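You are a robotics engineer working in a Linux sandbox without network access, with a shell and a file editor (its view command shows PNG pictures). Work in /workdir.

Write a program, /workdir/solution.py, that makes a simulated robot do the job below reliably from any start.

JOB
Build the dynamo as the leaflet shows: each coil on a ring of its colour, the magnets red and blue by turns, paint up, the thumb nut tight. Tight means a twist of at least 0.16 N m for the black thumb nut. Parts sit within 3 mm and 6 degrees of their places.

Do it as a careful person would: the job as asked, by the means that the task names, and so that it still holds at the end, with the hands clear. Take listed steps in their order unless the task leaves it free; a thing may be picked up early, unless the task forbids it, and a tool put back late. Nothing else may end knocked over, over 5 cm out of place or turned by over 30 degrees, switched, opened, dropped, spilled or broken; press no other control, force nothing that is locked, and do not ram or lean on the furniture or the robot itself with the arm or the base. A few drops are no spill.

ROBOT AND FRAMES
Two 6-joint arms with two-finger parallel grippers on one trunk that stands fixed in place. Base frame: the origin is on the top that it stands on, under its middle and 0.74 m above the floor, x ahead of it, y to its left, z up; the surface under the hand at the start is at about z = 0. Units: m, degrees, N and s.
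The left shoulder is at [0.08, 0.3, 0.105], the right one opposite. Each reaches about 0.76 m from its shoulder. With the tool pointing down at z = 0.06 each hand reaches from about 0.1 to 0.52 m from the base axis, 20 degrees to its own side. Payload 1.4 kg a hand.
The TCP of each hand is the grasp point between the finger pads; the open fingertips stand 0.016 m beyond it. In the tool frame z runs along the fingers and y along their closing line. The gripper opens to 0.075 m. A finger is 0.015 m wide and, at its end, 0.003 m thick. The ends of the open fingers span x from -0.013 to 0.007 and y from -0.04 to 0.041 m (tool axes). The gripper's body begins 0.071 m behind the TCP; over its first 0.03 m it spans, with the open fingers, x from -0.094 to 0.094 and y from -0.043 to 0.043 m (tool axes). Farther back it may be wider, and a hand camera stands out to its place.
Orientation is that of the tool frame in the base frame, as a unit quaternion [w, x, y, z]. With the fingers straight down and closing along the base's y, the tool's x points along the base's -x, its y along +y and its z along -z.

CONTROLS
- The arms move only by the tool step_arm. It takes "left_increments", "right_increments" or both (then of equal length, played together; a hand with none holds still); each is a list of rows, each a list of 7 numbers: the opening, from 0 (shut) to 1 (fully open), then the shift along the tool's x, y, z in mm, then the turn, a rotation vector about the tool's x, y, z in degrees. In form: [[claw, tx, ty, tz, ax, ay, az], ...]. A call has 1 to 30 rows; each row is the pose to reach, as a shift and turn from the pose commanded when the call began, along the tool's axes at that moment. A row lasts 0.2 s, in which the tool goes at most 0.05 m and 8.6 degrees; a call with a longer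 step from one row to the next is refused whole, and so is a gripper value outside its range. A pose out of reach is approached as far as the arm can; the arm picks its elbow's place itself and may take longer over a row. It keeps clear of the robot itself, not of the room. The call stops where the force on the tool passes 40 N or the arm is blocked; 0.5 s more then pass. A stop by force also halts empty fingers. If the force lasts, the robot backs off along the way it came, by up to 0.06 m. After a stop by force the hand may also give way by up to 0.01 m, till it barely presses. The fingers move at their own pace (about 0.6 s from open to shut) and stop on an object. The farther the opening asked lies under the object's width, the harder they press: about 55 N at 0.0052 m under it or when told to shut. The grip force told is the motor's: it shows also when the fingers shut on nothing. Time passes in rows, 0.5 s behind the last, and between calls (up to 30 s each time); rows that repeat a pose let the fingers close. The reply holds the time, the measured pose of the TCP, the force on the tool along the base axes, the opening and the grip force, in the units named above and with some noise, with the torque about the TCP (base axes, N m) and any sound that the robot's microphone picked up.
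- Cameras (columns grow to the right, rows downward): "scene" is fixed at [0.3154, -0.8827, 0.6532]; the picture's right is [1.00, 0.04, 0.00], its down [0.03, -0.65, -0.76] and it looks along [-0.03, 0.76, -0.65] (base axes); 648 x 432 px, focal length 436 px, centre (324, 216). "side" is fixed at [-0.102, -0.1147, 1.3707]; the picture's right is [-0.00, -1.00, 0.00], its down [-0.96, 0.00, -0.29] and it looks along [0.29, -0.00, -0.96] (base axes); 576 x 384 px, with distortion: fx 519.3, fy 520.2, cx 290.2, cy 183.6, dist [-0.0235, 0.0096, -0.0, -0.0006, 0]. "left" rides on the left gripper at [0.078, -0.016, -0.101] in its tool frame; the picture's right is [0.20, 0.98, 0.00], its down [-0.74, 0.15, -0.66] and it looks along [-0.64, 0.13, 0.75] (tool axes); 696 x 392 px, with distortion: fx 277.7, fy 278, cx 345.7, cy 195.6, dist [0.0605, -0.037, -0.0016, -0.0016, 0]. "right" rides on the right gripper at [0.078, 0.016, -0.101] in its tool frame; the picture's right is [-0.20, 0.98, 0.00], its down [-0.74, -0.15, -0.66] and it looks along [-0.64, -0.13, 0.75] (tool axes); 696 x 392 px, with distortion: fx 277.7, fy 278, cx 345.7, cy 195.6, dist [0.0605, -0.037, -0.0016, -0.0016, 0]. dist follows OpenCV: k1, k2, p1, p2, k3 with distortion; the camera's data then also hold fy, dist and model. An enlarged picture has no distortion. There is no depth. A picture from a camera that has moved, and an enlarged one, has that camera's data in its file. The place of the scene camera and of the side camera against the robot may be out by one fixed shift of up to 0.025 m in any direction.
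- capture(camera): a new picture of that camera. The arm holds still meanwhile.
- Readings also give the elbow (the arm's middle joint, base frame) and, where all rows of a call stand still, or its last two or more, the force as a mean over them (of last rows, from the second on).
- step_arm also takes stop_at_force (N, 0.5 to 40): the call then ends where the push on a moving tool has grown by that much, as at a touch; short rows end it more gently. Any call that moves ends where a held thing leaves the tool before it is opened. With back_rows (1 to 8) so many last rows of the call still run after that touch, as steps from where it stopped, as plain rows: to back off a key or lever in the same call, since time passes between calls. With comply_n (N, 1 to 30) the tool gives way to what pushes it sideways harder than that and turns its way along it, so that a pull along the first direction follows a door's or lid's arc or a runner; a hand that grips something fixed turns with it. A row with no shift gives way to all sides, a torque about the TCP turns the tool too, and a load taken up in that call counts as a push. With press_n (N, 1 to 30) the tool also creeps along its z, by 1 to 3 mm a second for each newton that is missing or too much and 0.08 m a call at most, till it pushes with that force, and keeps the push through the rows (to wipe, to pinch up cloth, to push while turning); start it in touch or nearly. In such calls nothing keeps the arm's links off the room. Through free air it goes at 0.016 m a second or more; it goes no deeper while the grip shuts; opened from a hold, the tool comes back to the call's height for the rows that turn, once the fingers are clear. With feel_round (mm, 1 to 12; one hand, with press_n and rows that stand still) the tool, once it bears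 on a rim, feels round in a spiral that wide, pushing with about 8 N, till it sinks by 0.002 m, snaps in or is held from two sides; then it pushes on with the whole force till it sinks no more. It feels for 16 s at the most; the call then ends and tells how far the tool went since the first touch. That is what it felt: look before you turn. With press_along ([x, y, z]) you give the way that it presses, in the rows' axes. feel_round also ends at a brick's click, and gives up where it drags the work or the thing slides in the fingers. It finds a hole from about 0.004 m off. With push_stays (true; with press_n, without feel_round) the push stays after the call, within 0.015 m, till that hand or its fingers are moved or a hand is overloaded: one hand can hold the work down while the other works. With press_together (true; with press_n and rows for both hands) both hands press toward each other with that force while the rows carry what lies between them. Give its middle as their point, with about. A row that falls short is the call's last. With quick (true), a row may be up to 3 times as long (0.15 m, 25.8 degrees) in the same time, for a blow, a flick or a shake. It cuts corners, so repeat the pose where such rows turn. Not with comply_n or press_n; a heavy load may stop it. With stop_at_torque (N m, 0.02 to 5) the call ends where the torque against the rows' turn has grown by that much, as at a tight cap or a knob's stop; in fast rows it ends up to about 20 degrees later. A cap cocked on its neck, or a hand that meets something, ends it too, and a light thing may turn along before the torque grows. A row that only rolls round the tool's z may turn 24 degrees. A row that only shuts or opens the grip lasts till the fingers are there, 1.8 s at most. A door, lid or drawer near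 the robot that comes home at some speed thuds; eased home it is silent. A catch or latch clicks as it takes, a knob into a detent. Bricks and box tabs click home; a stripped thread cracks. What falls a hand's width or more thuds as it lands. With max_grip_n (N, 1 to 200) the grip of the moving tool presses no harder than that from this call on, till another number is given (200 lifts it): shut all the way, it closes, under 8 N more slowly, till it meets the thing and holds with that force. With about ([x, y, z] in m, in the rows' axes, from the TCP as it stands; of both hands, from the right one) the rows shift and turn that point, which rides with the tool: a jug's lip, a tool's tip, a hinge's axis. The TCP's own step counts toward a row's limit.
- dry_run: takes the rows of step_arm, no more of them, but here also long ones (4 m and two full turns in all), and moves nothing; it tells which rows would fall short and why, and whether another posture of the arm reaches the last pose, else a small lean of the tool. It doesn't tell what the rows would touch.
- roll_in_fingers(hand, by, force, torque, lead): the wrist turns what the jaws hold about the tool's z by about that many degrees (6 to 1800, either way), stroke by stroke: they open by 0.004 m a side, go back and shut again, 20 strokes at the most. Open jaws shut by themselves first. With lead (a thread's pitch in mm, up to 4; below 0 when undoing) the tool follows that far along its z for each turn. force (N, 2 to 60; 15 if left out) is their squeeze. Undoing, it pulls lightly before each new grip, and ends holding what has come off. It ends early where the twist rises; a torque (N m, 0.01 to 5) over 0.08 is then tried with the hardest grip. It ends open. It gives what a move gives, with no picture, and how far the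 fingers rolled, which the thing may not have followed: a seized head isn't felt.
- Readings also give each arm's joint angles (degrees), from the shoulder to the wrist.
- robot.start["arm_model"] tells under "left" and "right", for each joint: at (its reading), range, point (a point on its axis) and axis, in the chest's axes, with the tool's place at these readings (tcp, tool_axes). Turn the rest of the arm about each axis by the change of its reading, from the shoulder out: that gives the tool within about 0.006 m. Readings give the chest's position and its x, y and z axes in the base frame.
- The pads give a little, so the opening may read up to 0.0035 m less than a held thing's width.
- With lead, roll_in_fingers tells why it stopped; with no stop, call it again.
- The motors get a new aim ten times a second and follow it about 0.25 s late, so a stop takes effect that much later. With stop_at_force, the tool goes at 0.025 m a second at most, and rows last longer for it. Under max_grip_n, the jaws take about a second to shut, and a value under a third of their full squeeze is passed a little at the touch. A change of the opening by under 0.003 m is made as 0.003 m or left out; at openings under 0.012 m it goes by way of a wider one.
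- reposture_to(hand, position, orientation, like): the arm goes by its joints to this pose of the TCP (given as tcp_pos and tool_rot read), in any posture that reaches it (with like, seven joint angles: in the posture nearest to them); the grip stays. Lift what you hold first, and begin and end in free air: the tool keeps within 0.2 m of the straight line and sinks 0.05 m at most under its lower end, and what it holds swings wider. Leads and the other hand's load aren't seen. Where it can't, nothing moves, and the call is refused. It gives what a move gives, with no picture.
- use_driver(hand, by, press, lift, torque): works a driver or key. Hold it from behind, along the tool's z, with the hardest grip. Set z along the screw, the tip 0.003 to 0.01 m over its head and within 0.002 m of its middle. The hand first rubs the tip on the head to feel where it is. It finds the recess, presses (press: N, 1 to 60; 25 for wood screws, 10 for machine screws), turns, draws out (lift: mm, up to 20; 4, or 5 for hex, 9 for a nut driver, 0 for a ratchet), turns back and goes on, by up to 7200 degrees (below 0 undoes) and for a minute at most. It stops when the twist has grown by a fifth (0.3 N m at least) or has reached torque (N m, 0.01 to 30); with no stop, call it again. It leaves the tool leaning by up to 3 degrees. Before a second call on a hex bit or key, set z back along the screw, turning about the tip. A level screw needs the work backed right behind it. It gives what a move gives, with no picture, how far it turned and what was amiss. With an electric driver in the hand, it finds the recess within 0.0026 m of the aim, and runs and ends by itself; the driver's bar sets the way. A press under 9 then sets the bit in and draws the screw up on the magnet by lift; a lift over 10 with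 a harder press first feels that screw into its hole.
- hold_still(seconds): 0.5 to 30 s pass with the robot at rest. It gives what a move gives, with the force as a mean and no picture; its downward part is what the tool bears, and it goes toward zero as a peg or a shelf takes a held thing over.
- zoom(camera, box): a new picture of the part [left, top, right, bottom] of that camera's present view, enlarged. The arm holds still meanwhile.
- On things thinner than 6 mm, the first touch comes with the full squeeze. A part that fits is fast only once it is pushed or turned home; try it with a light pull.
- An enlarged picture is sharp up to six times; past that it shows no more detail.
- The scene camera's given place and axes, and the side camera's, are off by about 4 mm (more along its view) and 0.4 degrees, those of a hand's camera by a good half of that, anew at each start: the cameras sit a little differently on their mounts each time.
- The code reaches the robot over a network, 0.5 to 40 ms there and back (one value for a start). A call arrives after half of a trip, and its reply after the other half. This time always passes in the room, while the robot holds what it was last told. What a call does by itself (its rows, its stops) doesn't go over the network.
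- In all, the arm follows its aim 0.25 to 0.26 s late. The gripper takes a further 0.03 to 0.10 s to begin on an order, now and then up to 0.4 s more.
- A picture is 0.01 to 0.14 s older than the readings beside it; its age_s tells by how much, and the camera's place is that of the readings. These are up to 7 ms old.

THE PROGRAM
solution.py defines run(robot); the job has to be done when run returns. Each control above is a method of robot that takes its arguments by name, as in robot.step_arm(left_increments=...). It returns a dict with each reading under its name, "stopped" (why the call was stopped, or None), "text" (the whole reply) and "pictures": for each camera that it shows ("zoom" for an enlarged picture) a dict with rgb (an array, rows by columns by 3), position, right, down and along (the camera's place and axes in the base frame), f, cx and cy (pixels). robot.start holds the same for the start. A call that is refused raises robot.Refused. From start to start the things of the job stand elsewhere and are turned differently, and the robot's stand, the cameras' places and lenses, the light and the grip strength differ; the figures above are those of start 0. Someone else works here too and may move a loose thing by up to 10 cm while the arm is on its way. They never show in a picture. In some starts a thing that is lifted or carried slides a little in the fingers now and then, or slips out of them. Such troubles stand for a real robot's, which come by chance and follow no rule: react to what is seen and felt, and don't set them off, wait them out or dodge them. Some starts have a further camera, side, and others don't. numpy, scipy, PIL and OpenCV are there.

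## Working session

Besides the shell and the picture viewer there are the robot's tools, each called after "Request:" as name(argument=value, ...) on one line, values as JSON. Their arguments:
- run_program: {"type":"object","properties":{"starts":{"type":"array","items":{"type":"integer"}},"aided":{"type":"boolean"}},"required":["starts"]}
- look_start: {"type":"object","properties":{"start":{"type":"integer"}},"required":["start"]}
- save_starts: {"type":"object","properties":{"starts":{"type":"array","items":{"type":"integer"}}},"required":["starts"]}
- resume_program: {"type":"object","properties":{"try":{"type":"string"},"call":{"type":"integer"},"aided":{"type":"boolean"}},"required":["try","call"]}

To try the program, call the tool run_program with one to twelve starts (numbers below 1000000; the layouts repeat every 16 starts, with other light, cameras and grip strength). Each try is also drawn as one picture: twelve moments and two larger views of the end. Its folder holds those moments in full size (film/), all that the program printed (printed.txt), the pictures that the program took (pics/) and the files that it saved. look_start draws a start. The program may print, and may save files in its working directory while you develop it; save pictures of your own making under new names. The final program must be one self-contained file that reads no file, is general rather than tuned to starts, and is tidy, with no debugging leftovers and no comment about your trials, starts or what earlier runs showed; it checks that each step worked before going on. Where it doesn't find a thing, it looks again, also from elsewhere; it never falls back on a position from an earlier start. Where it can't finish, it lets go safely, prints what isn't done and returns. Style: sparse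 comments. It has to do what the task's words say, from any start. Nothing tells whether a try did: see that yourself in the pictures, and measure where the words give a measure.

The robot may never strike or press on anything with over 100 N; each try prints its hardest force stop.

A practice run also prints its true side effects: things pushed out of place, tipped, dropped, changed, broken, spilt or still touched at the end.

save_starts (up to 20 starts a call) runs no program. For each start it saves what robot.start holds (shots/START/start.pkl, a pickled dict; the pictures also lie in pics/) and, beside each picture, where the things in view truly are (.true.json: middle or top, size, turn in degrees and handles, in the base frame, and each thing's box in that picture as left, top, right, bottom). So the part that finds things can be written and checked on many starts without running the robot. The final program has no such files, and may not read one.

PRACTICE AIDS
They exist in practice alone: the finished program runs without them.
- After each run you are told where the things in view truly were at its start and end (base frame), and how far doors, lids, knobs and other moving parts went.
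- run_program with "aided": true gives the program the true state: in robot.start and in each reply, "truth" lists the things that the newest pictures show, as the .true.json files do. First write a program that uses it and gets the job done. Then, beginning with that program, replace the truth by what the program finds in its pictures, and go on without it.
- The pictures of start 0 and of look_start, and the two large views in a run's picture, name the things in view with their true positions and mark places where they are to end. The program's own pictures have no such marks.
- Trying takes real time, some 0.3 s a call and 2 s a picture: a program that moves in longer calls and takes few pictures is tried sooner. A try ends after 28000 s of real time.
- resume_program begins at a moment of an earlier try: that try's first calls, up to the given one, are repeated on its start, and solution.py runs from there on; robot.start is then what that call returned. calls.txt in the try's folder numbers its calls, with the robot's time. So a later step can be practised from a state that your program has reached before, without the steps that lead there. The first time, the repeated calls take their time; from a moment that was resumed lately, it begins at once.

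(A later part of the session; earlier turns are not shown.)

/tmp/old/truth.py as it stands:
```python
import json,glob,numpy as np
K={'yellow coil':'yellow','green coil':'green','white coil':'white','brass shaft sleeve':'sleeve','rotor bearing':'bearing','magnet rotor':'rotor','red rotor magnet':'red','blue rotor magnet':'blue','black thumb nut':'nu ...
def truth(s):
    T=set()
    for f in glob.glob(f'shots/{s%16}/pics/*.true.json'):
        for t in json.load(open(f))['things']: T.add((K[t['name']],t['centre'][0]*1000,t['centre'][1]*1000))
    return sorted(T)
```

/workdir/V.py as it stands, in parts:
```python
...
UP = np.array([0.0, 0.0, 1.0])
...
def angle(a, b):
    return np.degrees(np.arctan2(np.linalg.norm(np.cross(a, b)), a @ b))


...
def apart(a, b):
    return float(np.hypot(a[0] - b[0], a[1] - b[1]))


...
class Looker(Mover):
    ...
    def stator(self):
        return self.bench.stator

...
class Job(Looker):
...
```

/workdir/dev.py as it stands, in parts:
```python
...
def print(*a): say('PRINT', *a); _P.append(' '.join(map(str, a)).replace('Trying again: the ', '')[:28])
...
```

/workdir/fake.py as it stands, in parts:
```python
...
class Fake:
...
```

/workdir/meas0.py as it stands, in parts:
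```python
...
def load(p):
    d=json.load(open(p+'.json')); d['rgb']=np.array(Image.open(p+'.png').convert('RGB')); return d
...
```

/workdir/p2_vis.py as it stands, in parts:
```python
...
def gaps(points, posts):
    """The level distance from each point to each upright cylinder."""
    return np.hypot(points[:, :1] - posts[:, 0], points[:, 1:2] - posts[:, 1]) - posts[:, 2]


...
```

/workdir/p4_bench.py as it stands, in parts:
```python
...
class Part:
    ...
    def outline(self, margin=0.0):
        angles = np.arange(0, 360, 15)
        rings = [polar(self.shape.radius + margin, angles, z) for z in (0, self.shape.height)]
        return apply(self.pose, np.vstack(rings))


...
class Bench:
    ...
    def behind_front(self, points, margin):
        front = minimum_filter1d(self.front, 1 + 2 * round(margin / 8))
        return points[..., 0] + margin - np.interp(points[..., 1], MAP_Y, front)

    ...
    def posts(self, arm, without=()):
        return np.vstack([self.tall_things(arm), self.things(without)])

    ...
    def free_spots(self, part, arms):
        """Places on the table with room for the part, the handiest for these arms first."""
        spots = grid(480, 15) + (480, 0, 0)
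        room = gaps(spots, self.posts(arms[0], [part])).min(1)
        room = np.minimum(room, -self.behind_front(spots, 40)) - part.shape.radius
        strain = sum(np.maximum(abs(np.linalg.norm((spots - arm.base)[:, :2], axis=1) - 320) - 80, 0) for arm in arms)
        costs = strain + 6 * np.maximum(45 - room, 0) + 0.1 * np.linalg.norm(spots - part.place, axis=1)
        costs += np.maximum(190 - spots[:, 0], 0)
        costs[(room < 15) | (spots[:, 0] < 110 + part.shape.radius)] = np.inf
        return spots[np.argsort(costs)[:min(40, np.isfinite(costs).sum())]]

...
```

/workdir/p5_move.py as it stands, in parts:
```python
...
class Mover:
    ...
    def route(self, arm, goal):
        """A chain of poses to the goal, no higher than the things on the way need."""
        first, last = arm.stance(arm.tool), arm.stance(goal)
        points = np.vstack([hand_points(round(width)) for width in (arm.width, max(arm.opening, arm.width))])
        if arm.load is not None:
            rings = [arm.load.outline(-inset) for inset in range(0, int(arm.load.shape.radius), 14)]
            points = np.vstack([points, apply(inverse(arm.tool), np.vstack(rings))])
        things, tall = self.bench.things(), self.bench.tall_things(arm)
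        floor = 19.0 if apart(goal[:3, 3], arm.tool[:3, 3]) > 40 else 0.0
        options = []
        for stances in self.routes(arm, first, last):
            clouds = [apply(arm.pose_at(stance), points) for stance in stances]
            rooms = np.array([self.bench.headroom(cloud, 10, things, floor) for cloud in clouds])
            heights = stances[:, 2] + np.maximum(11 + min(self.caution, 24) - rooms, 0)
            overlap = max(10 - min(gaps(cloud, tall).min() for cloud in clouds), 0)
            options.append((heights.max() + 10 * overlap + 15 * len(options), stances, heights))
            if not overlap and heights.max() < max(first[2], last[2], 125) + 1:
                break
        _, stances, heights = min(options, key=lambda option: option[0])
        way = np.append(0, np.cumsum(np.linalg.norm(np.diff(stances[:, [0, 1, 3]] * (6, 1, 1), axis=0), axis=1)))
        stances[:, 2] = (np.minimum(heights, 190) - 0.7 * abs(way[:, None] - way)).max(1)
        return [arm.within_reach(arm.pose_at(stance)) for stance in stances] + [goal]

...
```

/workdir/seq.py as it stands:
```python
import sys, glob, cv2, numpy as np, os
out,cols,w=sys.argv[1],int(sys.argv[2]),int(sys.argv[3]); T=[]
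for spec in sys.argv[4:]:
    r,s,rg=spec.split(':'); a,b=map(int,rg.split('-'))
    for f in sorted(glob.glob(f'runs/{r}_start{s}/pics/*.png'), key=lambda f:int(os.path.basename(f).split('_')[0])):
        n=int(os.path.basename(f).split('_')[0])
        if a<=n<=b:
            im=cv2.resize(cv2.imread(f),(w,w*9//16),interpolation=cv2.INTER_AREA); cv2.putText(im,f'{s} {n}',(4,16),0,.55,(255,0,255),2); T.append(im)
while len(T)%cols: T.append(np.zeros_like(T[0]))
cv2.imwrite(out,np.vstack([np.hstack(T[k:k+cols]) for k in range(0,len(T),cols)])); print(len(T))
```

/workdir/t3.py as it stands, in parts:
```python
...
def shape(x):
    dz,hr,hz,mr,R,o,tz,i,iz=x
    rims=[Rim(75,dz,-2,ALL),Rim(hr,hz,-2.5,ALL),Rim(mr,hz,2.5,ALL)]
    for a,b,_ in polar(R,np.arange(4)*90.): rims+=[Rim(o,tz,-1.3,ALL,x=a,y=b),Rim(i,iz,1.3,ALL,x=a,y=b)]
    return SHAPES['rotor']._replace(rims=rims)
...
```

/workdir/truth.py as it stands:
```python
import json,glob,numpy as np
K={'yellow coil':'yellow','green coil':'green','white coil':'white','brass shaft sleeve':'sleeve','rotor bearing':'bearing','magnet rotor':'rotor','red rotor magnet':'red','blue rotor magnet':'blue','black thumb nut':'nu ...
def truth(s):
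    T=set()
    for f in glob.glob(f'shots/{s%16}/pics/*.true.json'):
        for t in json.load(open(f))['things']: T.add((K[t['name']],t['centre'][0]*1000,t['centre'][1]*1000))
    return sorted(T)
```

View /workdir/v/chk_026a.png

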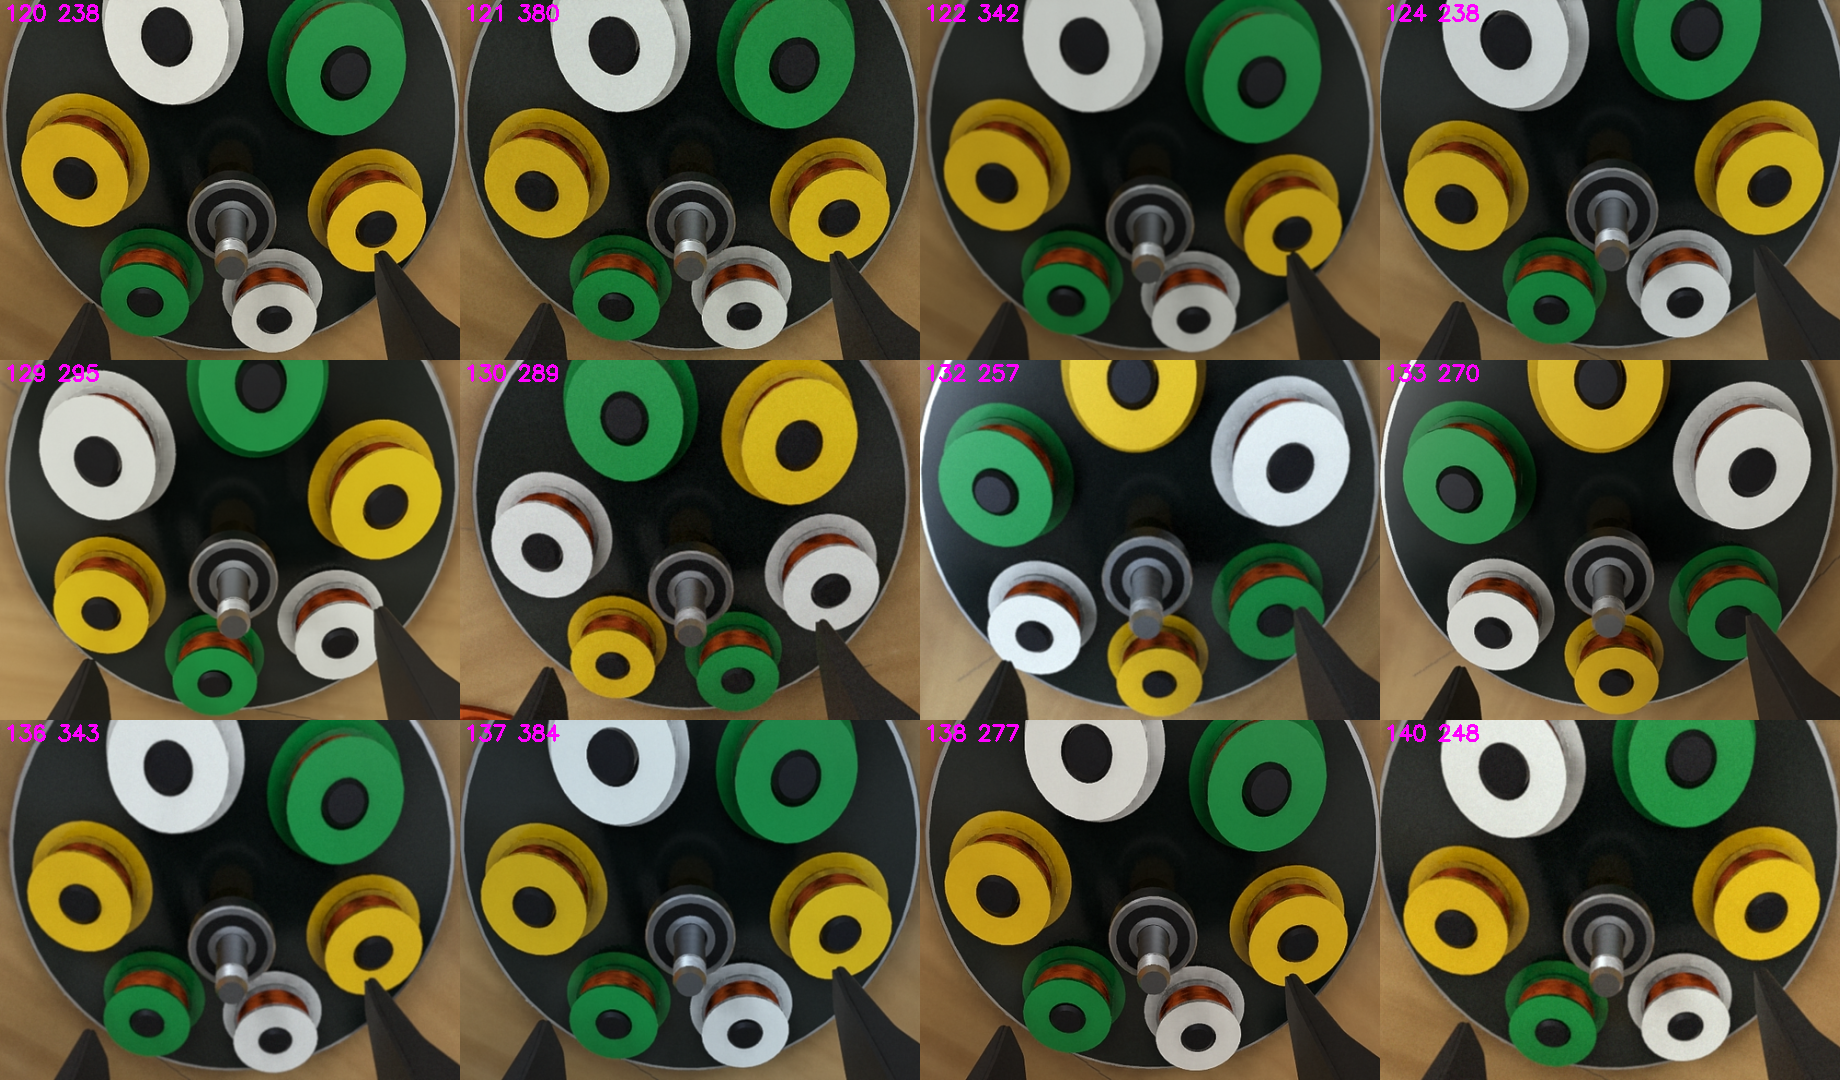

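View /workdir/v/chk_026b.png

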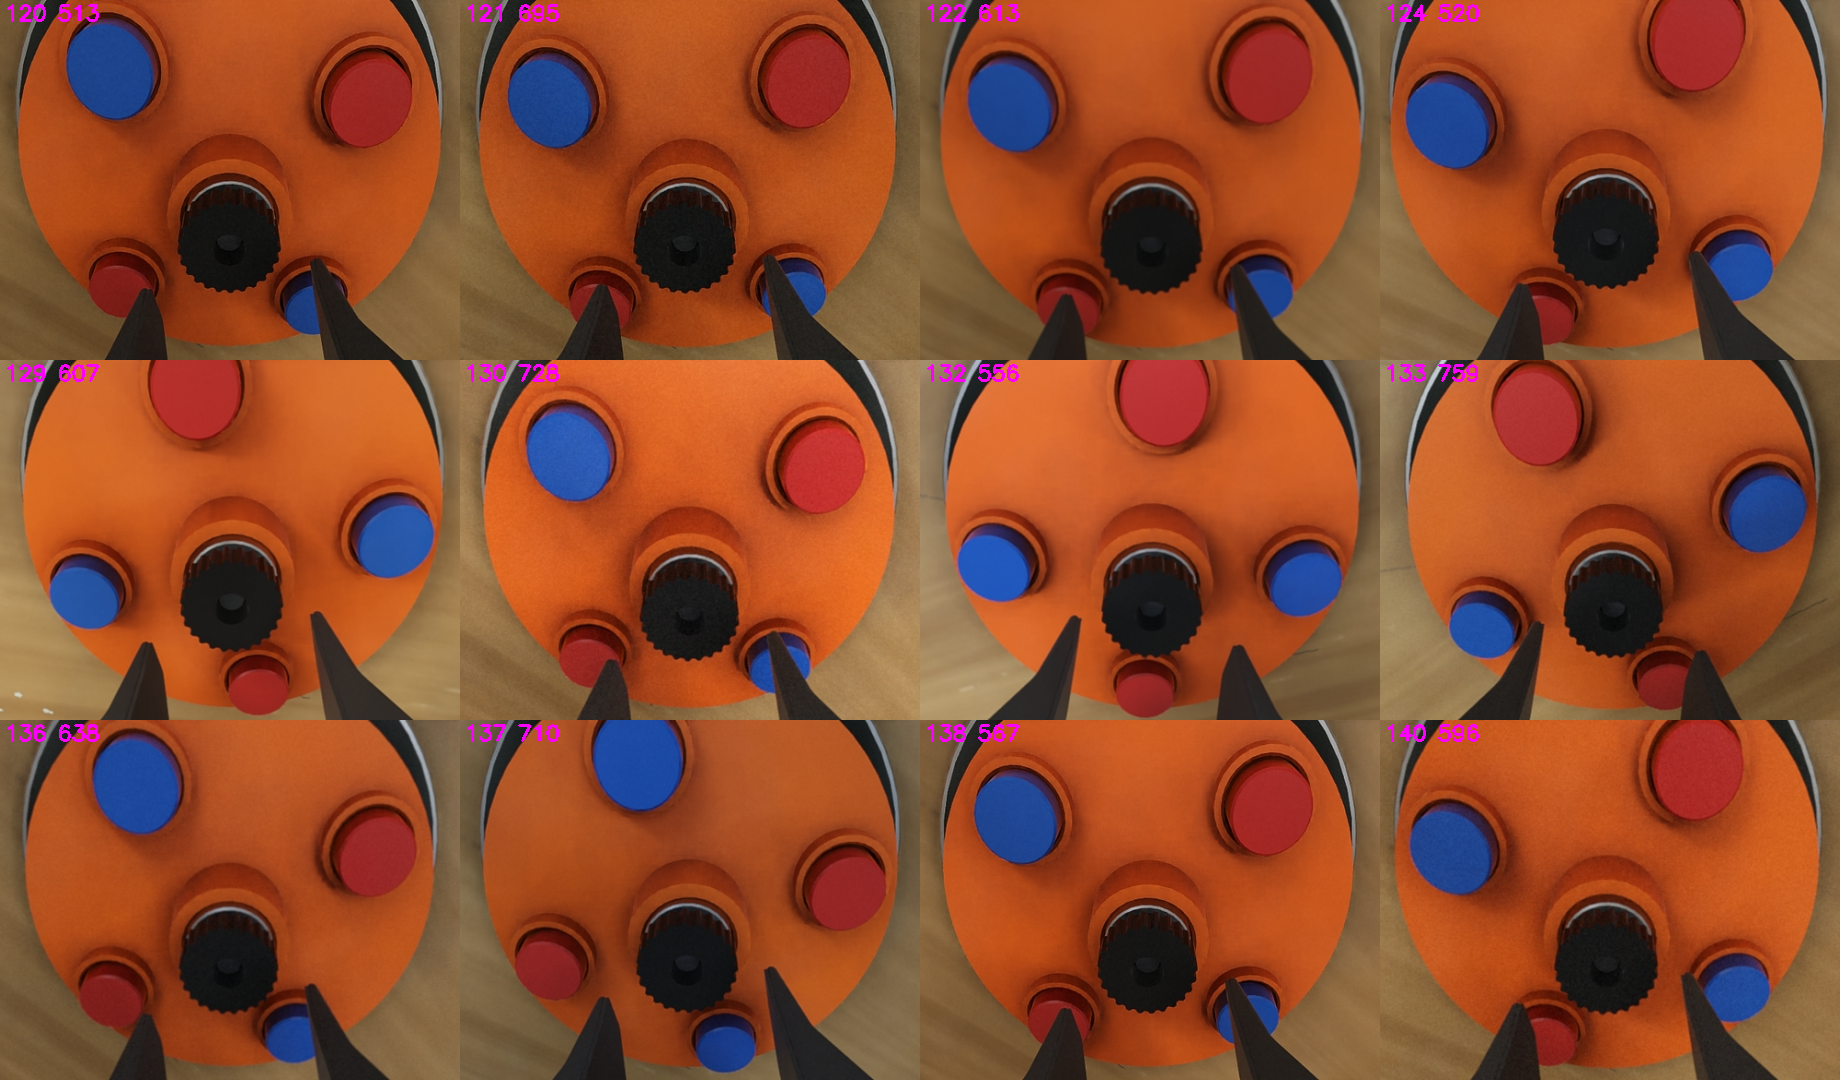

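View /workdir/runs/026_start137/film.png

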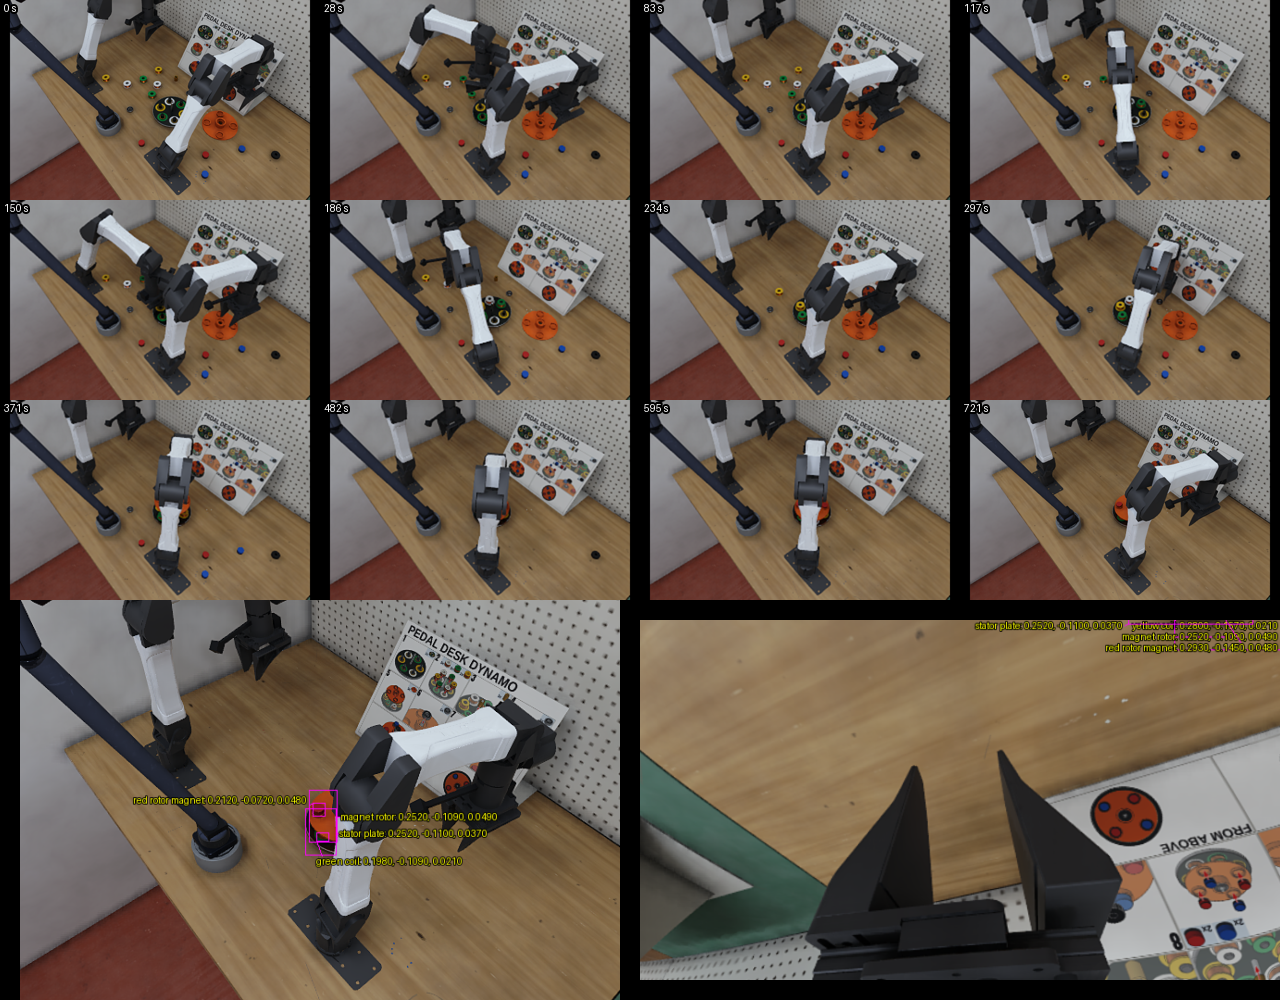

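```bash
cd /workdir && python3 seq.py v/a.png 6 320 026:137:345-450; ls runs/026_start137/pics/*.json | sed 's/.*\///' | awk -F_ '$1>=345 && $1<=450' | while read f; do python3 -c "
import json,numpy as np,sys; j=json.load(open('runs/026_start137/pics/$f')); print('$f'[:3], np.round(np.array(j['position'])*1000).astype(int).tolist(), end='; ')"; done; echo; awk '$3=="s" && $2>290 && $2<420 && $4!="dry_run"' runs/026_start137/calls.txt | awk '{printf "%s:%s:%s ", $1,$2,substr($4,1,4)}'
```

```text
30
346 [177, -150, 201]; 350 [177, -149, 162]; 351 [177, -149, 162]; 353 [306, -102, 138]; 358 [275, -123, 232]; 359 [275, -123, 232]; 362 [302, -161, 134]; 366 [304, -163, 113]; 368 [180, -149, 193]; 369 [180, -149, 193]; 371 [179, -152, 196]; 373 [179, -151, 194]; 377 [180, -149, 179]; 378 [180, -149, 179]; 382 [177, -152, 204]; 384 [177, -151, 202]; 386 [274, -281, 149]; 390 [279, -279, 123]; 403 [223, -198, 232]; 407 [165, -113, 204]; 409 [162, -111, 204]; 411 [413, -339, 156]; 416 [416, -339, 126]; 418 [169, -112, 208]; 426 [168, -159, 230]; 441 [41, -29, 135]; 445 [43, -25, 122]; 447 [176, -147, 195]; 448 [176, -147, 195]; 
332:296.6:step 333:296.6:zoom 334:298.1:step 335:298.8:step 336:300.3:step 337:300.3:zoom 338:302.4:step 339:302.4:zoom 340:302.5:zoom 341:304.5:step 342:304.5:zoom 343:306.6:step 344:306.6:zoom 345:309.6:step 346:310.6:step 347:311.9:step 348:311.9:zoom 349:312.0:zoom 350:313.2:step 351:315.1:step 352:315.1:zoom 353:317.1:step 354:317.1:zoom 355:319.6:step 356:319.6:zoom 357:321.4:step 358:322.1:step 359:323.4:step 360:323.4:zoom 361:326.7:step 362:327.4:step 363:328.3:step 364:332.3:step 365:333.1:step 366:334.8:step 367:337.3:step 368:339.1:step 369:340.0:step 370:341.3:step 371:346.3:step 372:346.3:zoom 373:350.3:step 374:352.2:step 375:352.2:zoom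 376:354.2:step 377:354.2:zoom 378:357.8:step 379:357.8:zoom 380:359.6:step 381:360.3:step 382:361.0:step 383:362.5:step 384:362.5:zoom 385:366.6:step 386:366.6:zoom 387:368.7:step 388:370.6:step 389:373.5:step 390:374.4:step 391:375.7:step 392:377.7:step 393:377.7:zoom 407:381.6:step 408:381.6:zoom 409:382.9:step 410:383.6:step 411:385.3:step 412:385.3:zoom 413:388.0:step 414:388.0:zoom 415:388.1:zoom 416:390.3:step 417:390.3:zoom 418:392.4:step 419:392.4:zoom 420:394.5:step 421:394.5:zoom 422:396.6:step 423:397.5:step 424:398.8:step 425:398.8:zoom 426:399.0:zoom 436:403.5:step 437:403.5:zoom 438:405.0:step 439:406.3:step 440:406.3:zoom 441:409.4:step 442:409.4:zoom 443:409.5:zoom 444:411.5:step 445:411.6:zoom 446:413.6:step 447:413.6:zoom 448:415.2:step 449:416.2:step 450:417.5:step 451:417.5:zoom 452:417.6:zoom 
```

View /workdir/v/a.png

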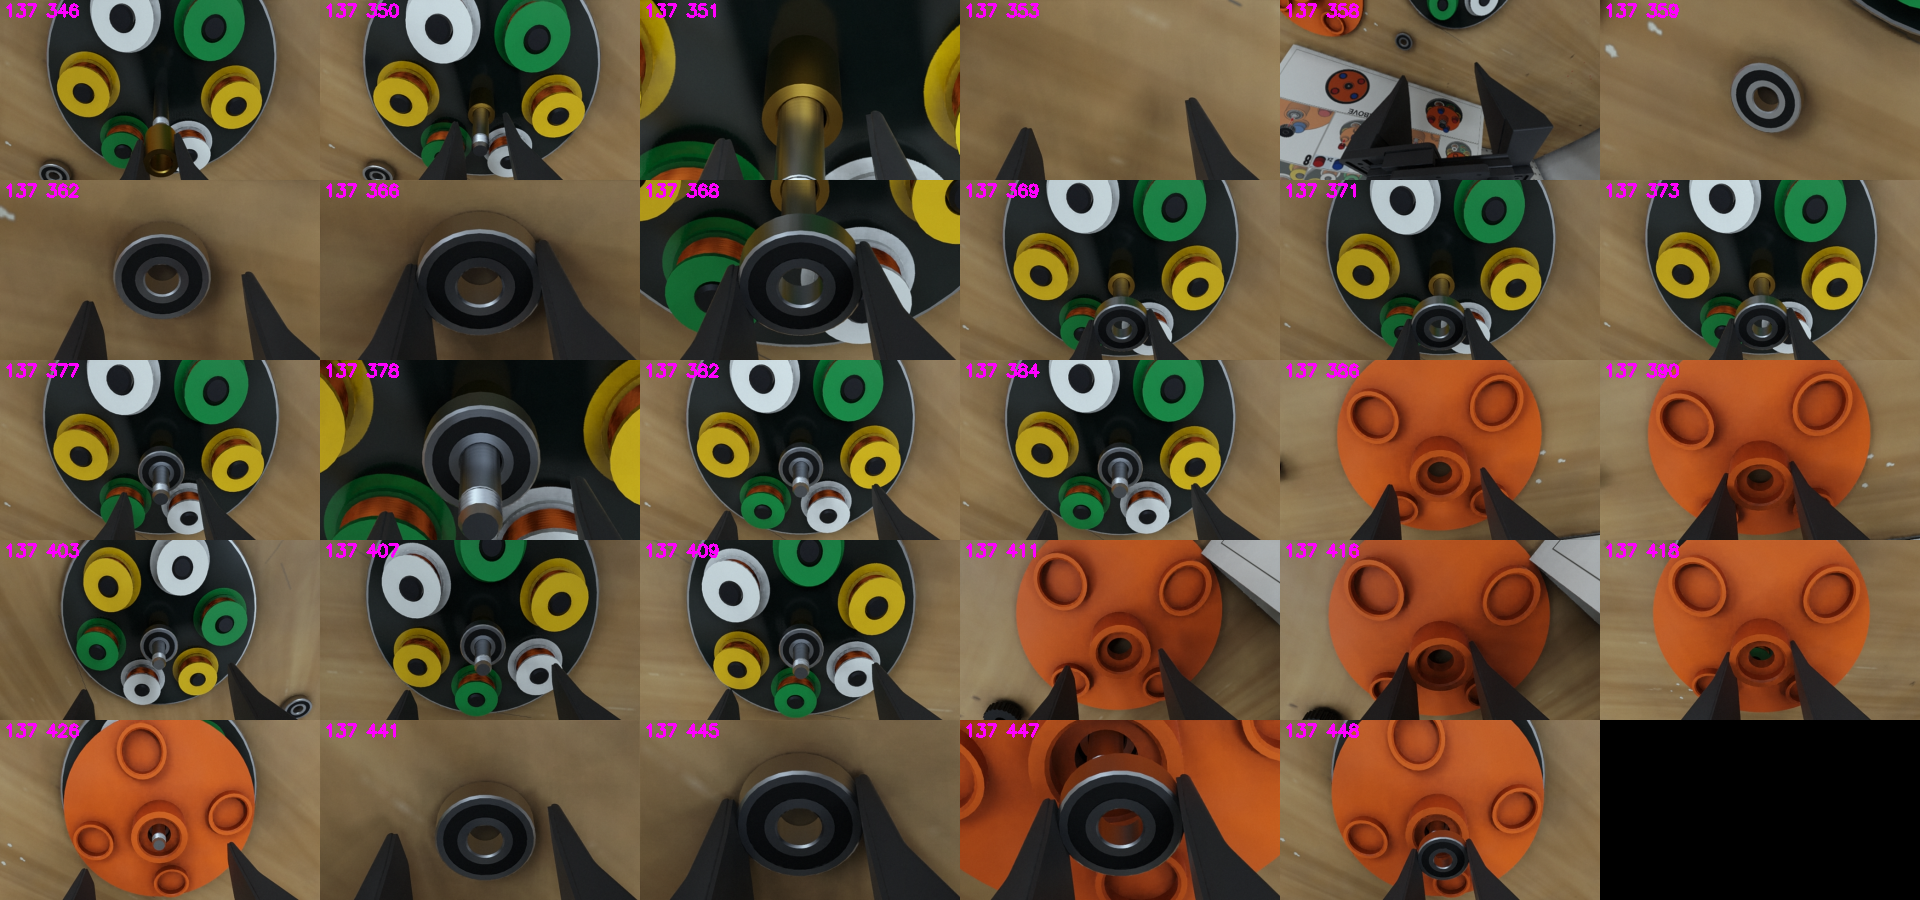

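```bash
cd /workdir && cat > solution.py <<'E'
def run(robot):
    print(robot.start['text'])
    for camera in ('right', 'left', 'scene'):
        robot.capture(camera=camera)
E
```

```text
(no output)
```

Request:
resume_program(try="026_start137", call=361, aided=true)

```text
start 137: the program ran to its end; ended at 327 s after 3 calls; force stops 0; side effects: dyn rotor is still touched; picture: runs/027_start137/film.png
truly, at the start (base frame, m): yellow coil middle [0.374, 0.13, 0.009], turned -70.0 degrees; green coil middle [0.245, 0.02, 0.009], turned -94.0 degrees; white coil middle [0.304, 0.054, 0.009], turned 16.0 degrees; yellow coil middle [0.138, 0.249, 0.009], turned -123.0 degrees; green coil middle [0.275, 0.127, 0.009], turned -147.0 degrees; white coil middle [0.195, 0.149, 0.009], turned 163.0 degrees; brass shaft sleeve middle [0.401, 0.028, 0.012], turned -180.0 degrees; rotor bearing middle [0.118, 0.017, 0.005], turned -9.0 degrees; magnet rotor middle [0.364, -0.291, 0.013], turned -94.0 degrees; rotor bearing middle [0.387, -0.08, 0.005], turned -55.0 degrees; red rotor magnet middle [0.054, -0.155, 0.008], turned 122.0 degrees; blue rotor magnet middle [0.153, -0.407, 0.008], turned 55.0 degrees; red rotor magnet middle [0.211, -0.353, 0.008], turned 44.0 degrees; blue rotor magnet middle [0.34, -0.425, 0.008], turned -46.0 degrees; black thumb nut middle [0.418, -0.525, 0.008], turned 41.0 degrees; dynamo leaflet middle [0.57, -0.114, 0.133], turned -89.0 degrees
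truly, at the end (base frame, m): yellow coil middle [0.225, -0.062, 0.021], turned -107.0 degrees; green coil middle [0.307, -0.11, 0.021], turned -116.0 degrees; white coil middle [0.279, -0.062, 0.021], turned 37.0 degrees; yellow coil middle [0.28, -0.157, 0.021], turned 139.0 degrees; green coil middle [0.198, -0.109, 0.021], turned 179.0 degrees; white coil middle [0.225, -0.157, 0.021], turned 121.0 degrees; brass shaft sleeve middle [0.253, -0.109, 0.024], turned 113.0 degrees; rotor bearing middle [0.118, 0.017, 0.005], turned -9.0 degrees; magnet rotor middle [0.314, -0.121, 0.099], turned -54.0 degrees; rotor bearing middle [0.252, -0.11, 0.042], turned -29.0 degrees; red rotor magnet middle [0.054, -0.155, 0.008], turned 122.0 degrees; blue rotor magnet middle [0.153, -0.407, 0.008], turned 55.0 degrees; red rotor magnet middle [0.211, -0.353, 0.008], turned 44.0 degrees; blue rotor magnet middle [0.34, -0.425, 0.008], turned -46.0 degrees; black thumb nut middle [0.418, -0.525, 0.008], turned 41.0 degrees; stator plate middle [0.252, -0.11, 0.037], turned -90.0 degrees
clock: 326.7
left_tcp_pos: [0.3085, 0.3002, 0.1589]
left_tool_rot: [0.039, -0.006, 0.999, 0.003]
left_ft_force: [-0.3, 0.3, -0.8]
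left_wrist_torque: [0.03, -0.02, 0.01]
left_grip_width: 0.0457
left_grasp_force: 0.1
left_joint angles: [0.1, 0.7, 0.0, 95.5, 79.2, 90.3, 0.7]
left_elbow: [0.083, 0.3, 0.3689]
right_tcp_pos: [0.2982, -0.1075, 0.1143]
right_tool_rot: [0.125, -0.408, 0.903, -0.046]
right_ft_force: [13.3, -5.0, 4.8]
right_wrist_torque: [-0.36, -0.41, 0.06]
right_grip_width: 0.0406
right_grasp_force: 29.2
right_joint angles: [45.0, 5.9, 0.0, 100.7, 61.7, 100.0, -4.7]
right_elbow: [0.0931, -0.267, 0.3681]
right joints allow a turn about the tool's z of: [120.0, -120.0]
chest position: [0.0001, 0.0, 0.1049]
chest axes: [[1.0, 0.0, 0.0], [0.0, 1.0, 0.0], [0.0, 0.0, 1.0]]
```

```bash
cd /workdir && cp bak/12/solution.py solution.py; ls -d runs/027*; ls runs/027*/pics | tail
```

```text
runs/027_start137
393_right.json
393_right.png
394_left.json
394_left.png
395_scene.json
395_scene.png
```

```bash
cd /workdir && python3 -c "
import cv2,numpy as np
d='runs/027_start137/pics/'
a=cv2.imread(d+'393_right.png'); b=cv2.imread(d+'394_left.png'); c=cv2.imread(d+'395_scene.png')
r=lambda im,w: cv2.resize(im,(w,im.shape[0]*w//im.shape[1]),interpolation=cv2.INTER_CUBIC)
top=np.hstack([r(a,900),r(b,900)]); c=r(c,1300); c=np.pad(c,((0,0),(0,500),(0,0)))
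cv2.imwrite('v/a.png',np.vstack([top,c]))"; cmp solution.py bak/12/solution.py && echo same
```

```text
same
```

View /workdir/v/a.png

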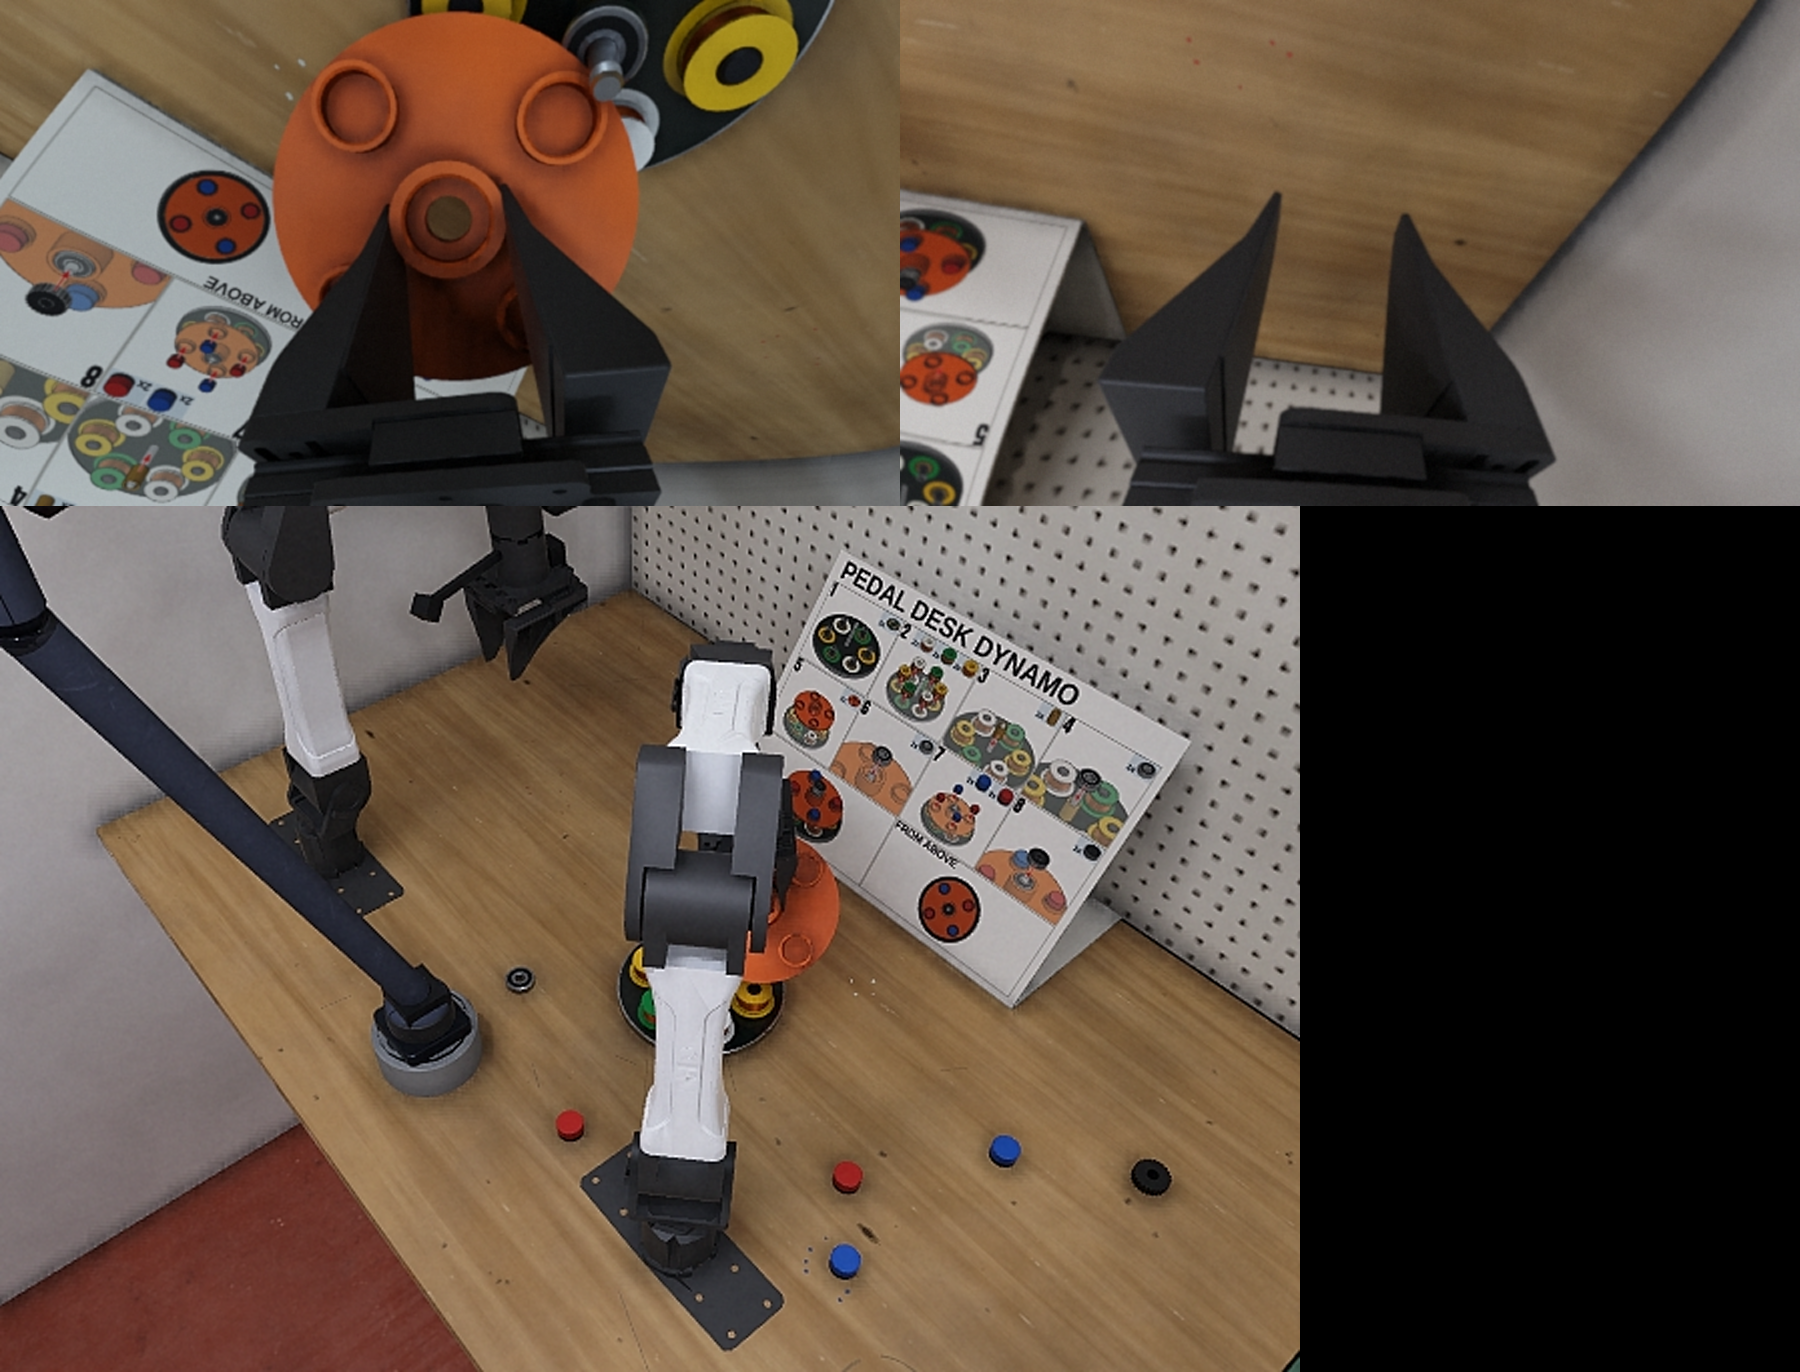

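```bash
cd /workdir; cat fake.py
```

```text
# kinematic stand-in (no pictures) to catch coding errors in planning
from V import *
import V,pickle,sys,time
from truth import truth
np.set_printoptions(precision=1,suppress=True,linewidth=200)
class Fake:
    def __init__(s,n): s.start=pickle.load(open(f'shots/{n}/start.pkl','rb')); s.r=dict(s.start); s.rows=0
    def step_arm(s,**k):
        h='left' if 'left_increments' in k else 'right'; rows=np.array(k[h+'_increments']); assert len(rows)<=30
        w,x,y,z=s.r[h+'_tool_rot']; T=frame(np.array(s.r[h+'_tcp_pos'])*1000,Rotation.from_quat([x,y,z,w]).as_matrix()); prev=np.eye(4)
        for r in rows:
            P=frame(r[1:4],turn(np.radians(r[4:]))); D=inverse(prev)@P; prev=P
            assert np.linalg.norm(D[:3,3])<50 and np.degrees(np.linalg.norm(turn_of(D)))<8.6 and 0<=r[0]<=1
            W=apply(T@P,hand_points(round(max(r[0]*75,s.held*1000)))); a=np.clip(((W[:,0]-s.leaf[0])*.58+W[:,2]*.81),0,326); Q=np.stack([s.leaf[0]+a*.58,np.clip(W[:,1],s.leaf[1]-210,s.leaf[1]+210),a*.81],1)
            s.clear=min(s.clear,(round(np.linalg.norm(W-Q,axis=1).min()),s.what))
        T=T@P; q=Rotation.from_matrix(T[:3,:3]).as_quat(); s.r=dict(s.r); s.rows+=len(rows)+2.5
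        s.r[h+'_tcp_pos']=T[:3,3]/1000; s.r[h+'_tool_rot']=[q[3],*q[:3]]; s.r[h+'_grip_width']=max(r[0]*.075,s.held); s.n+='stop_at_torque' in k; s.r['stopped']='torque' if 'stop_at_torque' in k and s.n>11 else None; s.r[h+'_wrist_torque']=[0,0,0.35*(s.n>11)]; return s.r
    held=n=0
    class Refused(Exception): pass
    def dry_run(s,**k): return {'text':''}
    def roll_in_fingers(s,**k): return s.r
LEAF={0:(515,-105),1:(523,-154),2:(470,132),3:(514,-111),4:(530,40),5:(516,130),6:(523,35),7:(466,-26),8:(509,-77),9:(474,-114),10:(500,-15),11:(509,-90),12:(508,-89),13:(513,61),14:(525,-35),15:(520,-40)}
STAT={2:(253,40),8:(303,-10),9:(253,-110),13:(303,-10)}
for n in map(int,sys.argv[1:]):
    R=Fake(n); J=Job(R); T=truth(n); t0=time.time()
    if n==1: T.append(('white',286,-57))
    S=[t[1:] for t in T if t[0]=='stator'] or [STAT[n]]
    J.bench.stator=Part('stator',frame((*S[0],0))); J.bench.parts=[Part(k,frame((x,y,0))) for k,x,y in T if k in STOCK]
    lx,ly=LEAF[n]; J.bench.front[:]=lx+190; J.bench.front[abs(MAP_Y-ly)<214]=lx; R.leaf=(lx,ly); R.clear=(999,); R.what=''
    J.survey=lambda:None; J.recover=lambda k:None; J.bench.ring_votes=np.eye(3)[[1,2,0,1,2,0]]; J.right.tips_found=J.left.tips_found=True
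    def cl(a,p): R.held=HOLDS[p.kind].width/1000; return True
    J.close_look=cl; J.look_in_hand=lambda a:None; J.sight=lambda a,p,*r:p.pose; J.see_in_seat=lambda *a:np.eye(4)
    out=[]; pk=J.pick
    def pick(a,p,lean,roll): out.append(f'{p.kind[:3]}:{a.name[0]}{lean}'); R.what=f'{p.kind}{p.place[:2].round()}'; pk(a,p,lean,roll)
    J.pick=pick
    try: J.build(); J.clear_hands()
    except (GiveUp,Trouble) as e: out.append(repr(e))
    print(n,R.clear,f'{time.time()-t0:.0f}s sim {R.rows*.2:.0f}s',' '.join(out))
```

```bash
cd /workdir && cat > t31.py <<'E'
# clearance of the carried rotor over the shaft along the planned rows, level and tipped in the fingers
import re,sys
src=open('fake.py').read()
src=src.replace("            s.clear=min(","""            for A in s.J.arms:
                if A.name==h and A.load is not None and A.load.kind=='rotor':
                    Z=T@P@A.load.local; st=s.J.stator.place; d=apart(Z[:3,3],st)
                    if 12<d<82:
                        n_=Z[:3,2]; zc=Z[2,3]-n_[:2]@(st[:2]-Z[:2,3])/n_[2]
                        s.rot.append((round(d),round(zc-73.3,1),round(angle(n_,UP),1),round(np.degrees(np.arctan2(zc-73.3,d)))))
            s.clear=min(""")
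src=src.replace("R=Fake(n); J=Job(R);","R=Fake(n); J=Job(R); R.J=J; R.rot=[]; J.screw_down=lambda *a: setattr(J,'nut_twist',1);")
src=src.replace("' '.join(out))","[o for o in out if o[:3]=='rot' or 'Give' in o], len(out), 'dist,clear,tilt,spare tilt', R.rot)")
exec(src)
E
(OMP_NUM_THREADS=1 python3 t31.py 0 1 2 3 4 5 6 7 > /tmp/a.txt &  OMP_NUM_THREADS=1 python3 t31.py 8 9 10 11 12 13 14 15 > /tmp/b.txt; wait); cat /tmp/a.txt /tmp/b.txt | sed 's/np.float64//g'
```

```text
0 (30, 'yellow[455.  11.]') 7s sim 253s ['rot:r0'] 16 dist,clear,tilt,spare tilt [(71, (11.0), (0.0), 9), (35, (11.0), (0.0), 18)]
1 (27, 'bearing[503.  92.]') 8s sim 272s ['rot:r0'] 18 dist,clear,tilt,spare tilt [(69, (11.0), (0.0), 9), (34, (11.0), (0.0), 18)]
2 (17, 'bearing[428. 325.]') 9s sim 247s ['rot:r0'] 15 dist,clear,tilt,spare tilt [(73, (11.0), (0.0), 9), (35, (11.0), (0.0), 17)]
3 (28, 'white[466.  17.]') 7s sim 264s ['rot:r0'] 17 dist,clear,tilt,spare tilt [(73, (11.0), (0.0), 9), (35, (11.0), (0.0), 17)]
4 (30, 'white[448. 179.]') 7s sim 277s ['rot:r16'] 18 dist,clear,tilt,spare tilt [(73, (11.0), (0.0), 9), (35, (11.0), (0.0), 17)]
5 (17, 'sleeve[526. 369.]') 6s sim 258s ['rot:r16'] 16 dist,clear,tilt,spare tilt [(74, (11.0), (0.0), 9), (36, (11.0), (0.0), 17)]
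6 (29, 'bearing[497. 332.]') 7s sim 255s ['rot:r0'] 15 dist,clear,tilt,spare tilt [(76, (11.0), (0.0), 8), (37, (11.0), (0.0), 17)]
7 (28, 'sleeve[421.   9.]') 7s sim 246s ['rot:r0'] 15 dist,clear,tilt,spare tilt [(73, (11.0), (0.0), 9), (36, (11.0), (0.0), 17)]
8 (30, 'green[508. 189.]') 7s sim 249s ['rot:r0'] 15 dist,clear,tilt,spare tilt [(72, (11.0), (0.0), 9), (35, (11.0), (0.0), 17)]
9 (29, 'bearing[387. -80.]') 8s sim 242s ['rot:r0'] 15 dist,clear,tilt,spare tilt [(70, (11.0), (0.0), 9), (34, (11.0), (0.0), 18)]
10 (29, 'bearing[467. 257.]') 7s sim 244s ['rot:r0'] 15 dist,clear,tilt,spare tilt [(68, (11.0), (0.0), 9), (33, (11.0), (0.0), 18)]
11 (23, 'yellow[453.  87.]') 7s sim 258s ['rot:r0'] 16 dist,clear,tilt,spare tilt [(75, (11.0), (0.0), 8), (36, (11.0), (0.0), 17)]
12 (27, 'yellow[430.  87.]') 5s sim 250s ['rot:r0'] 15 dist,clear,tilt,spare tilt [(70, (11.0), (0.0), 9), (34, (11.0), (0.0), 18)]
13 (17, 'bearing[471.  75.]') 5s sim 238s ['rot:r0'] 15 dist,clear,tilt,spare tilt [(72, (11.0), (0.0), 9), (35, (11.0), (0.0), 18)]
14 (30, 'green[461. 252.]') 5s sim 248s ['rot:r0'] 15 dist,clear,tilt,spare tilt [(73, (11.0), (0.0), 9), (36, (11.0), (0.0), 17)]
15 (27, 'sleeve[475. -39.]') 6s sim 244s ['rot:r0'] 15 dist,clear,tilt,spare tilt [(71, (11.0), (0.0), 9), (35, (11.0), (0.0), 18)]
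```

```bash
cd /workdir && python3 - <<'E'
def rep(f,a,b):
    s=open(f).read(); assert s.count(a)==1,(a,s.count(a)); open(f,'w').write(s.replace(a,b))
rep('p5_move.py',"""            rings = [arm.load.outline(-inset) for inset in range(0, int(arm.load.shape.radius), 14)]
""","""            # A wide load may tip in the fingers, so its rim is taken to hang lower.
            radius = arm.load.shape.radius
            rings = [arm.load.outline(ring - radius) - UP * 0.3 * max(ring - 20, 0) for ring in range(radius, 0, -14)]
""")
rep('p4_bench.py',"""        room = gaps(spots, self.posts(arms[0], [part])).min(1)
        room = np.minimum(room, -self.behind_front(spots, 40)) - part.shape.radius
""","""        room = gaps(spots, self.posts(arms[0], [part])).min(1) - part.shape.radius
        room = np.minimum(room, -self.behind_front(spots, 40 + part.shape.radius))
""")
E
python3 -c "
import re; s=open('p2_vis.py').read(); print(re.findall(r'Shape\(([\d.]+),',s))"
```

```text
['18', '12.5', '85', '75', '9', '15', '16']
```

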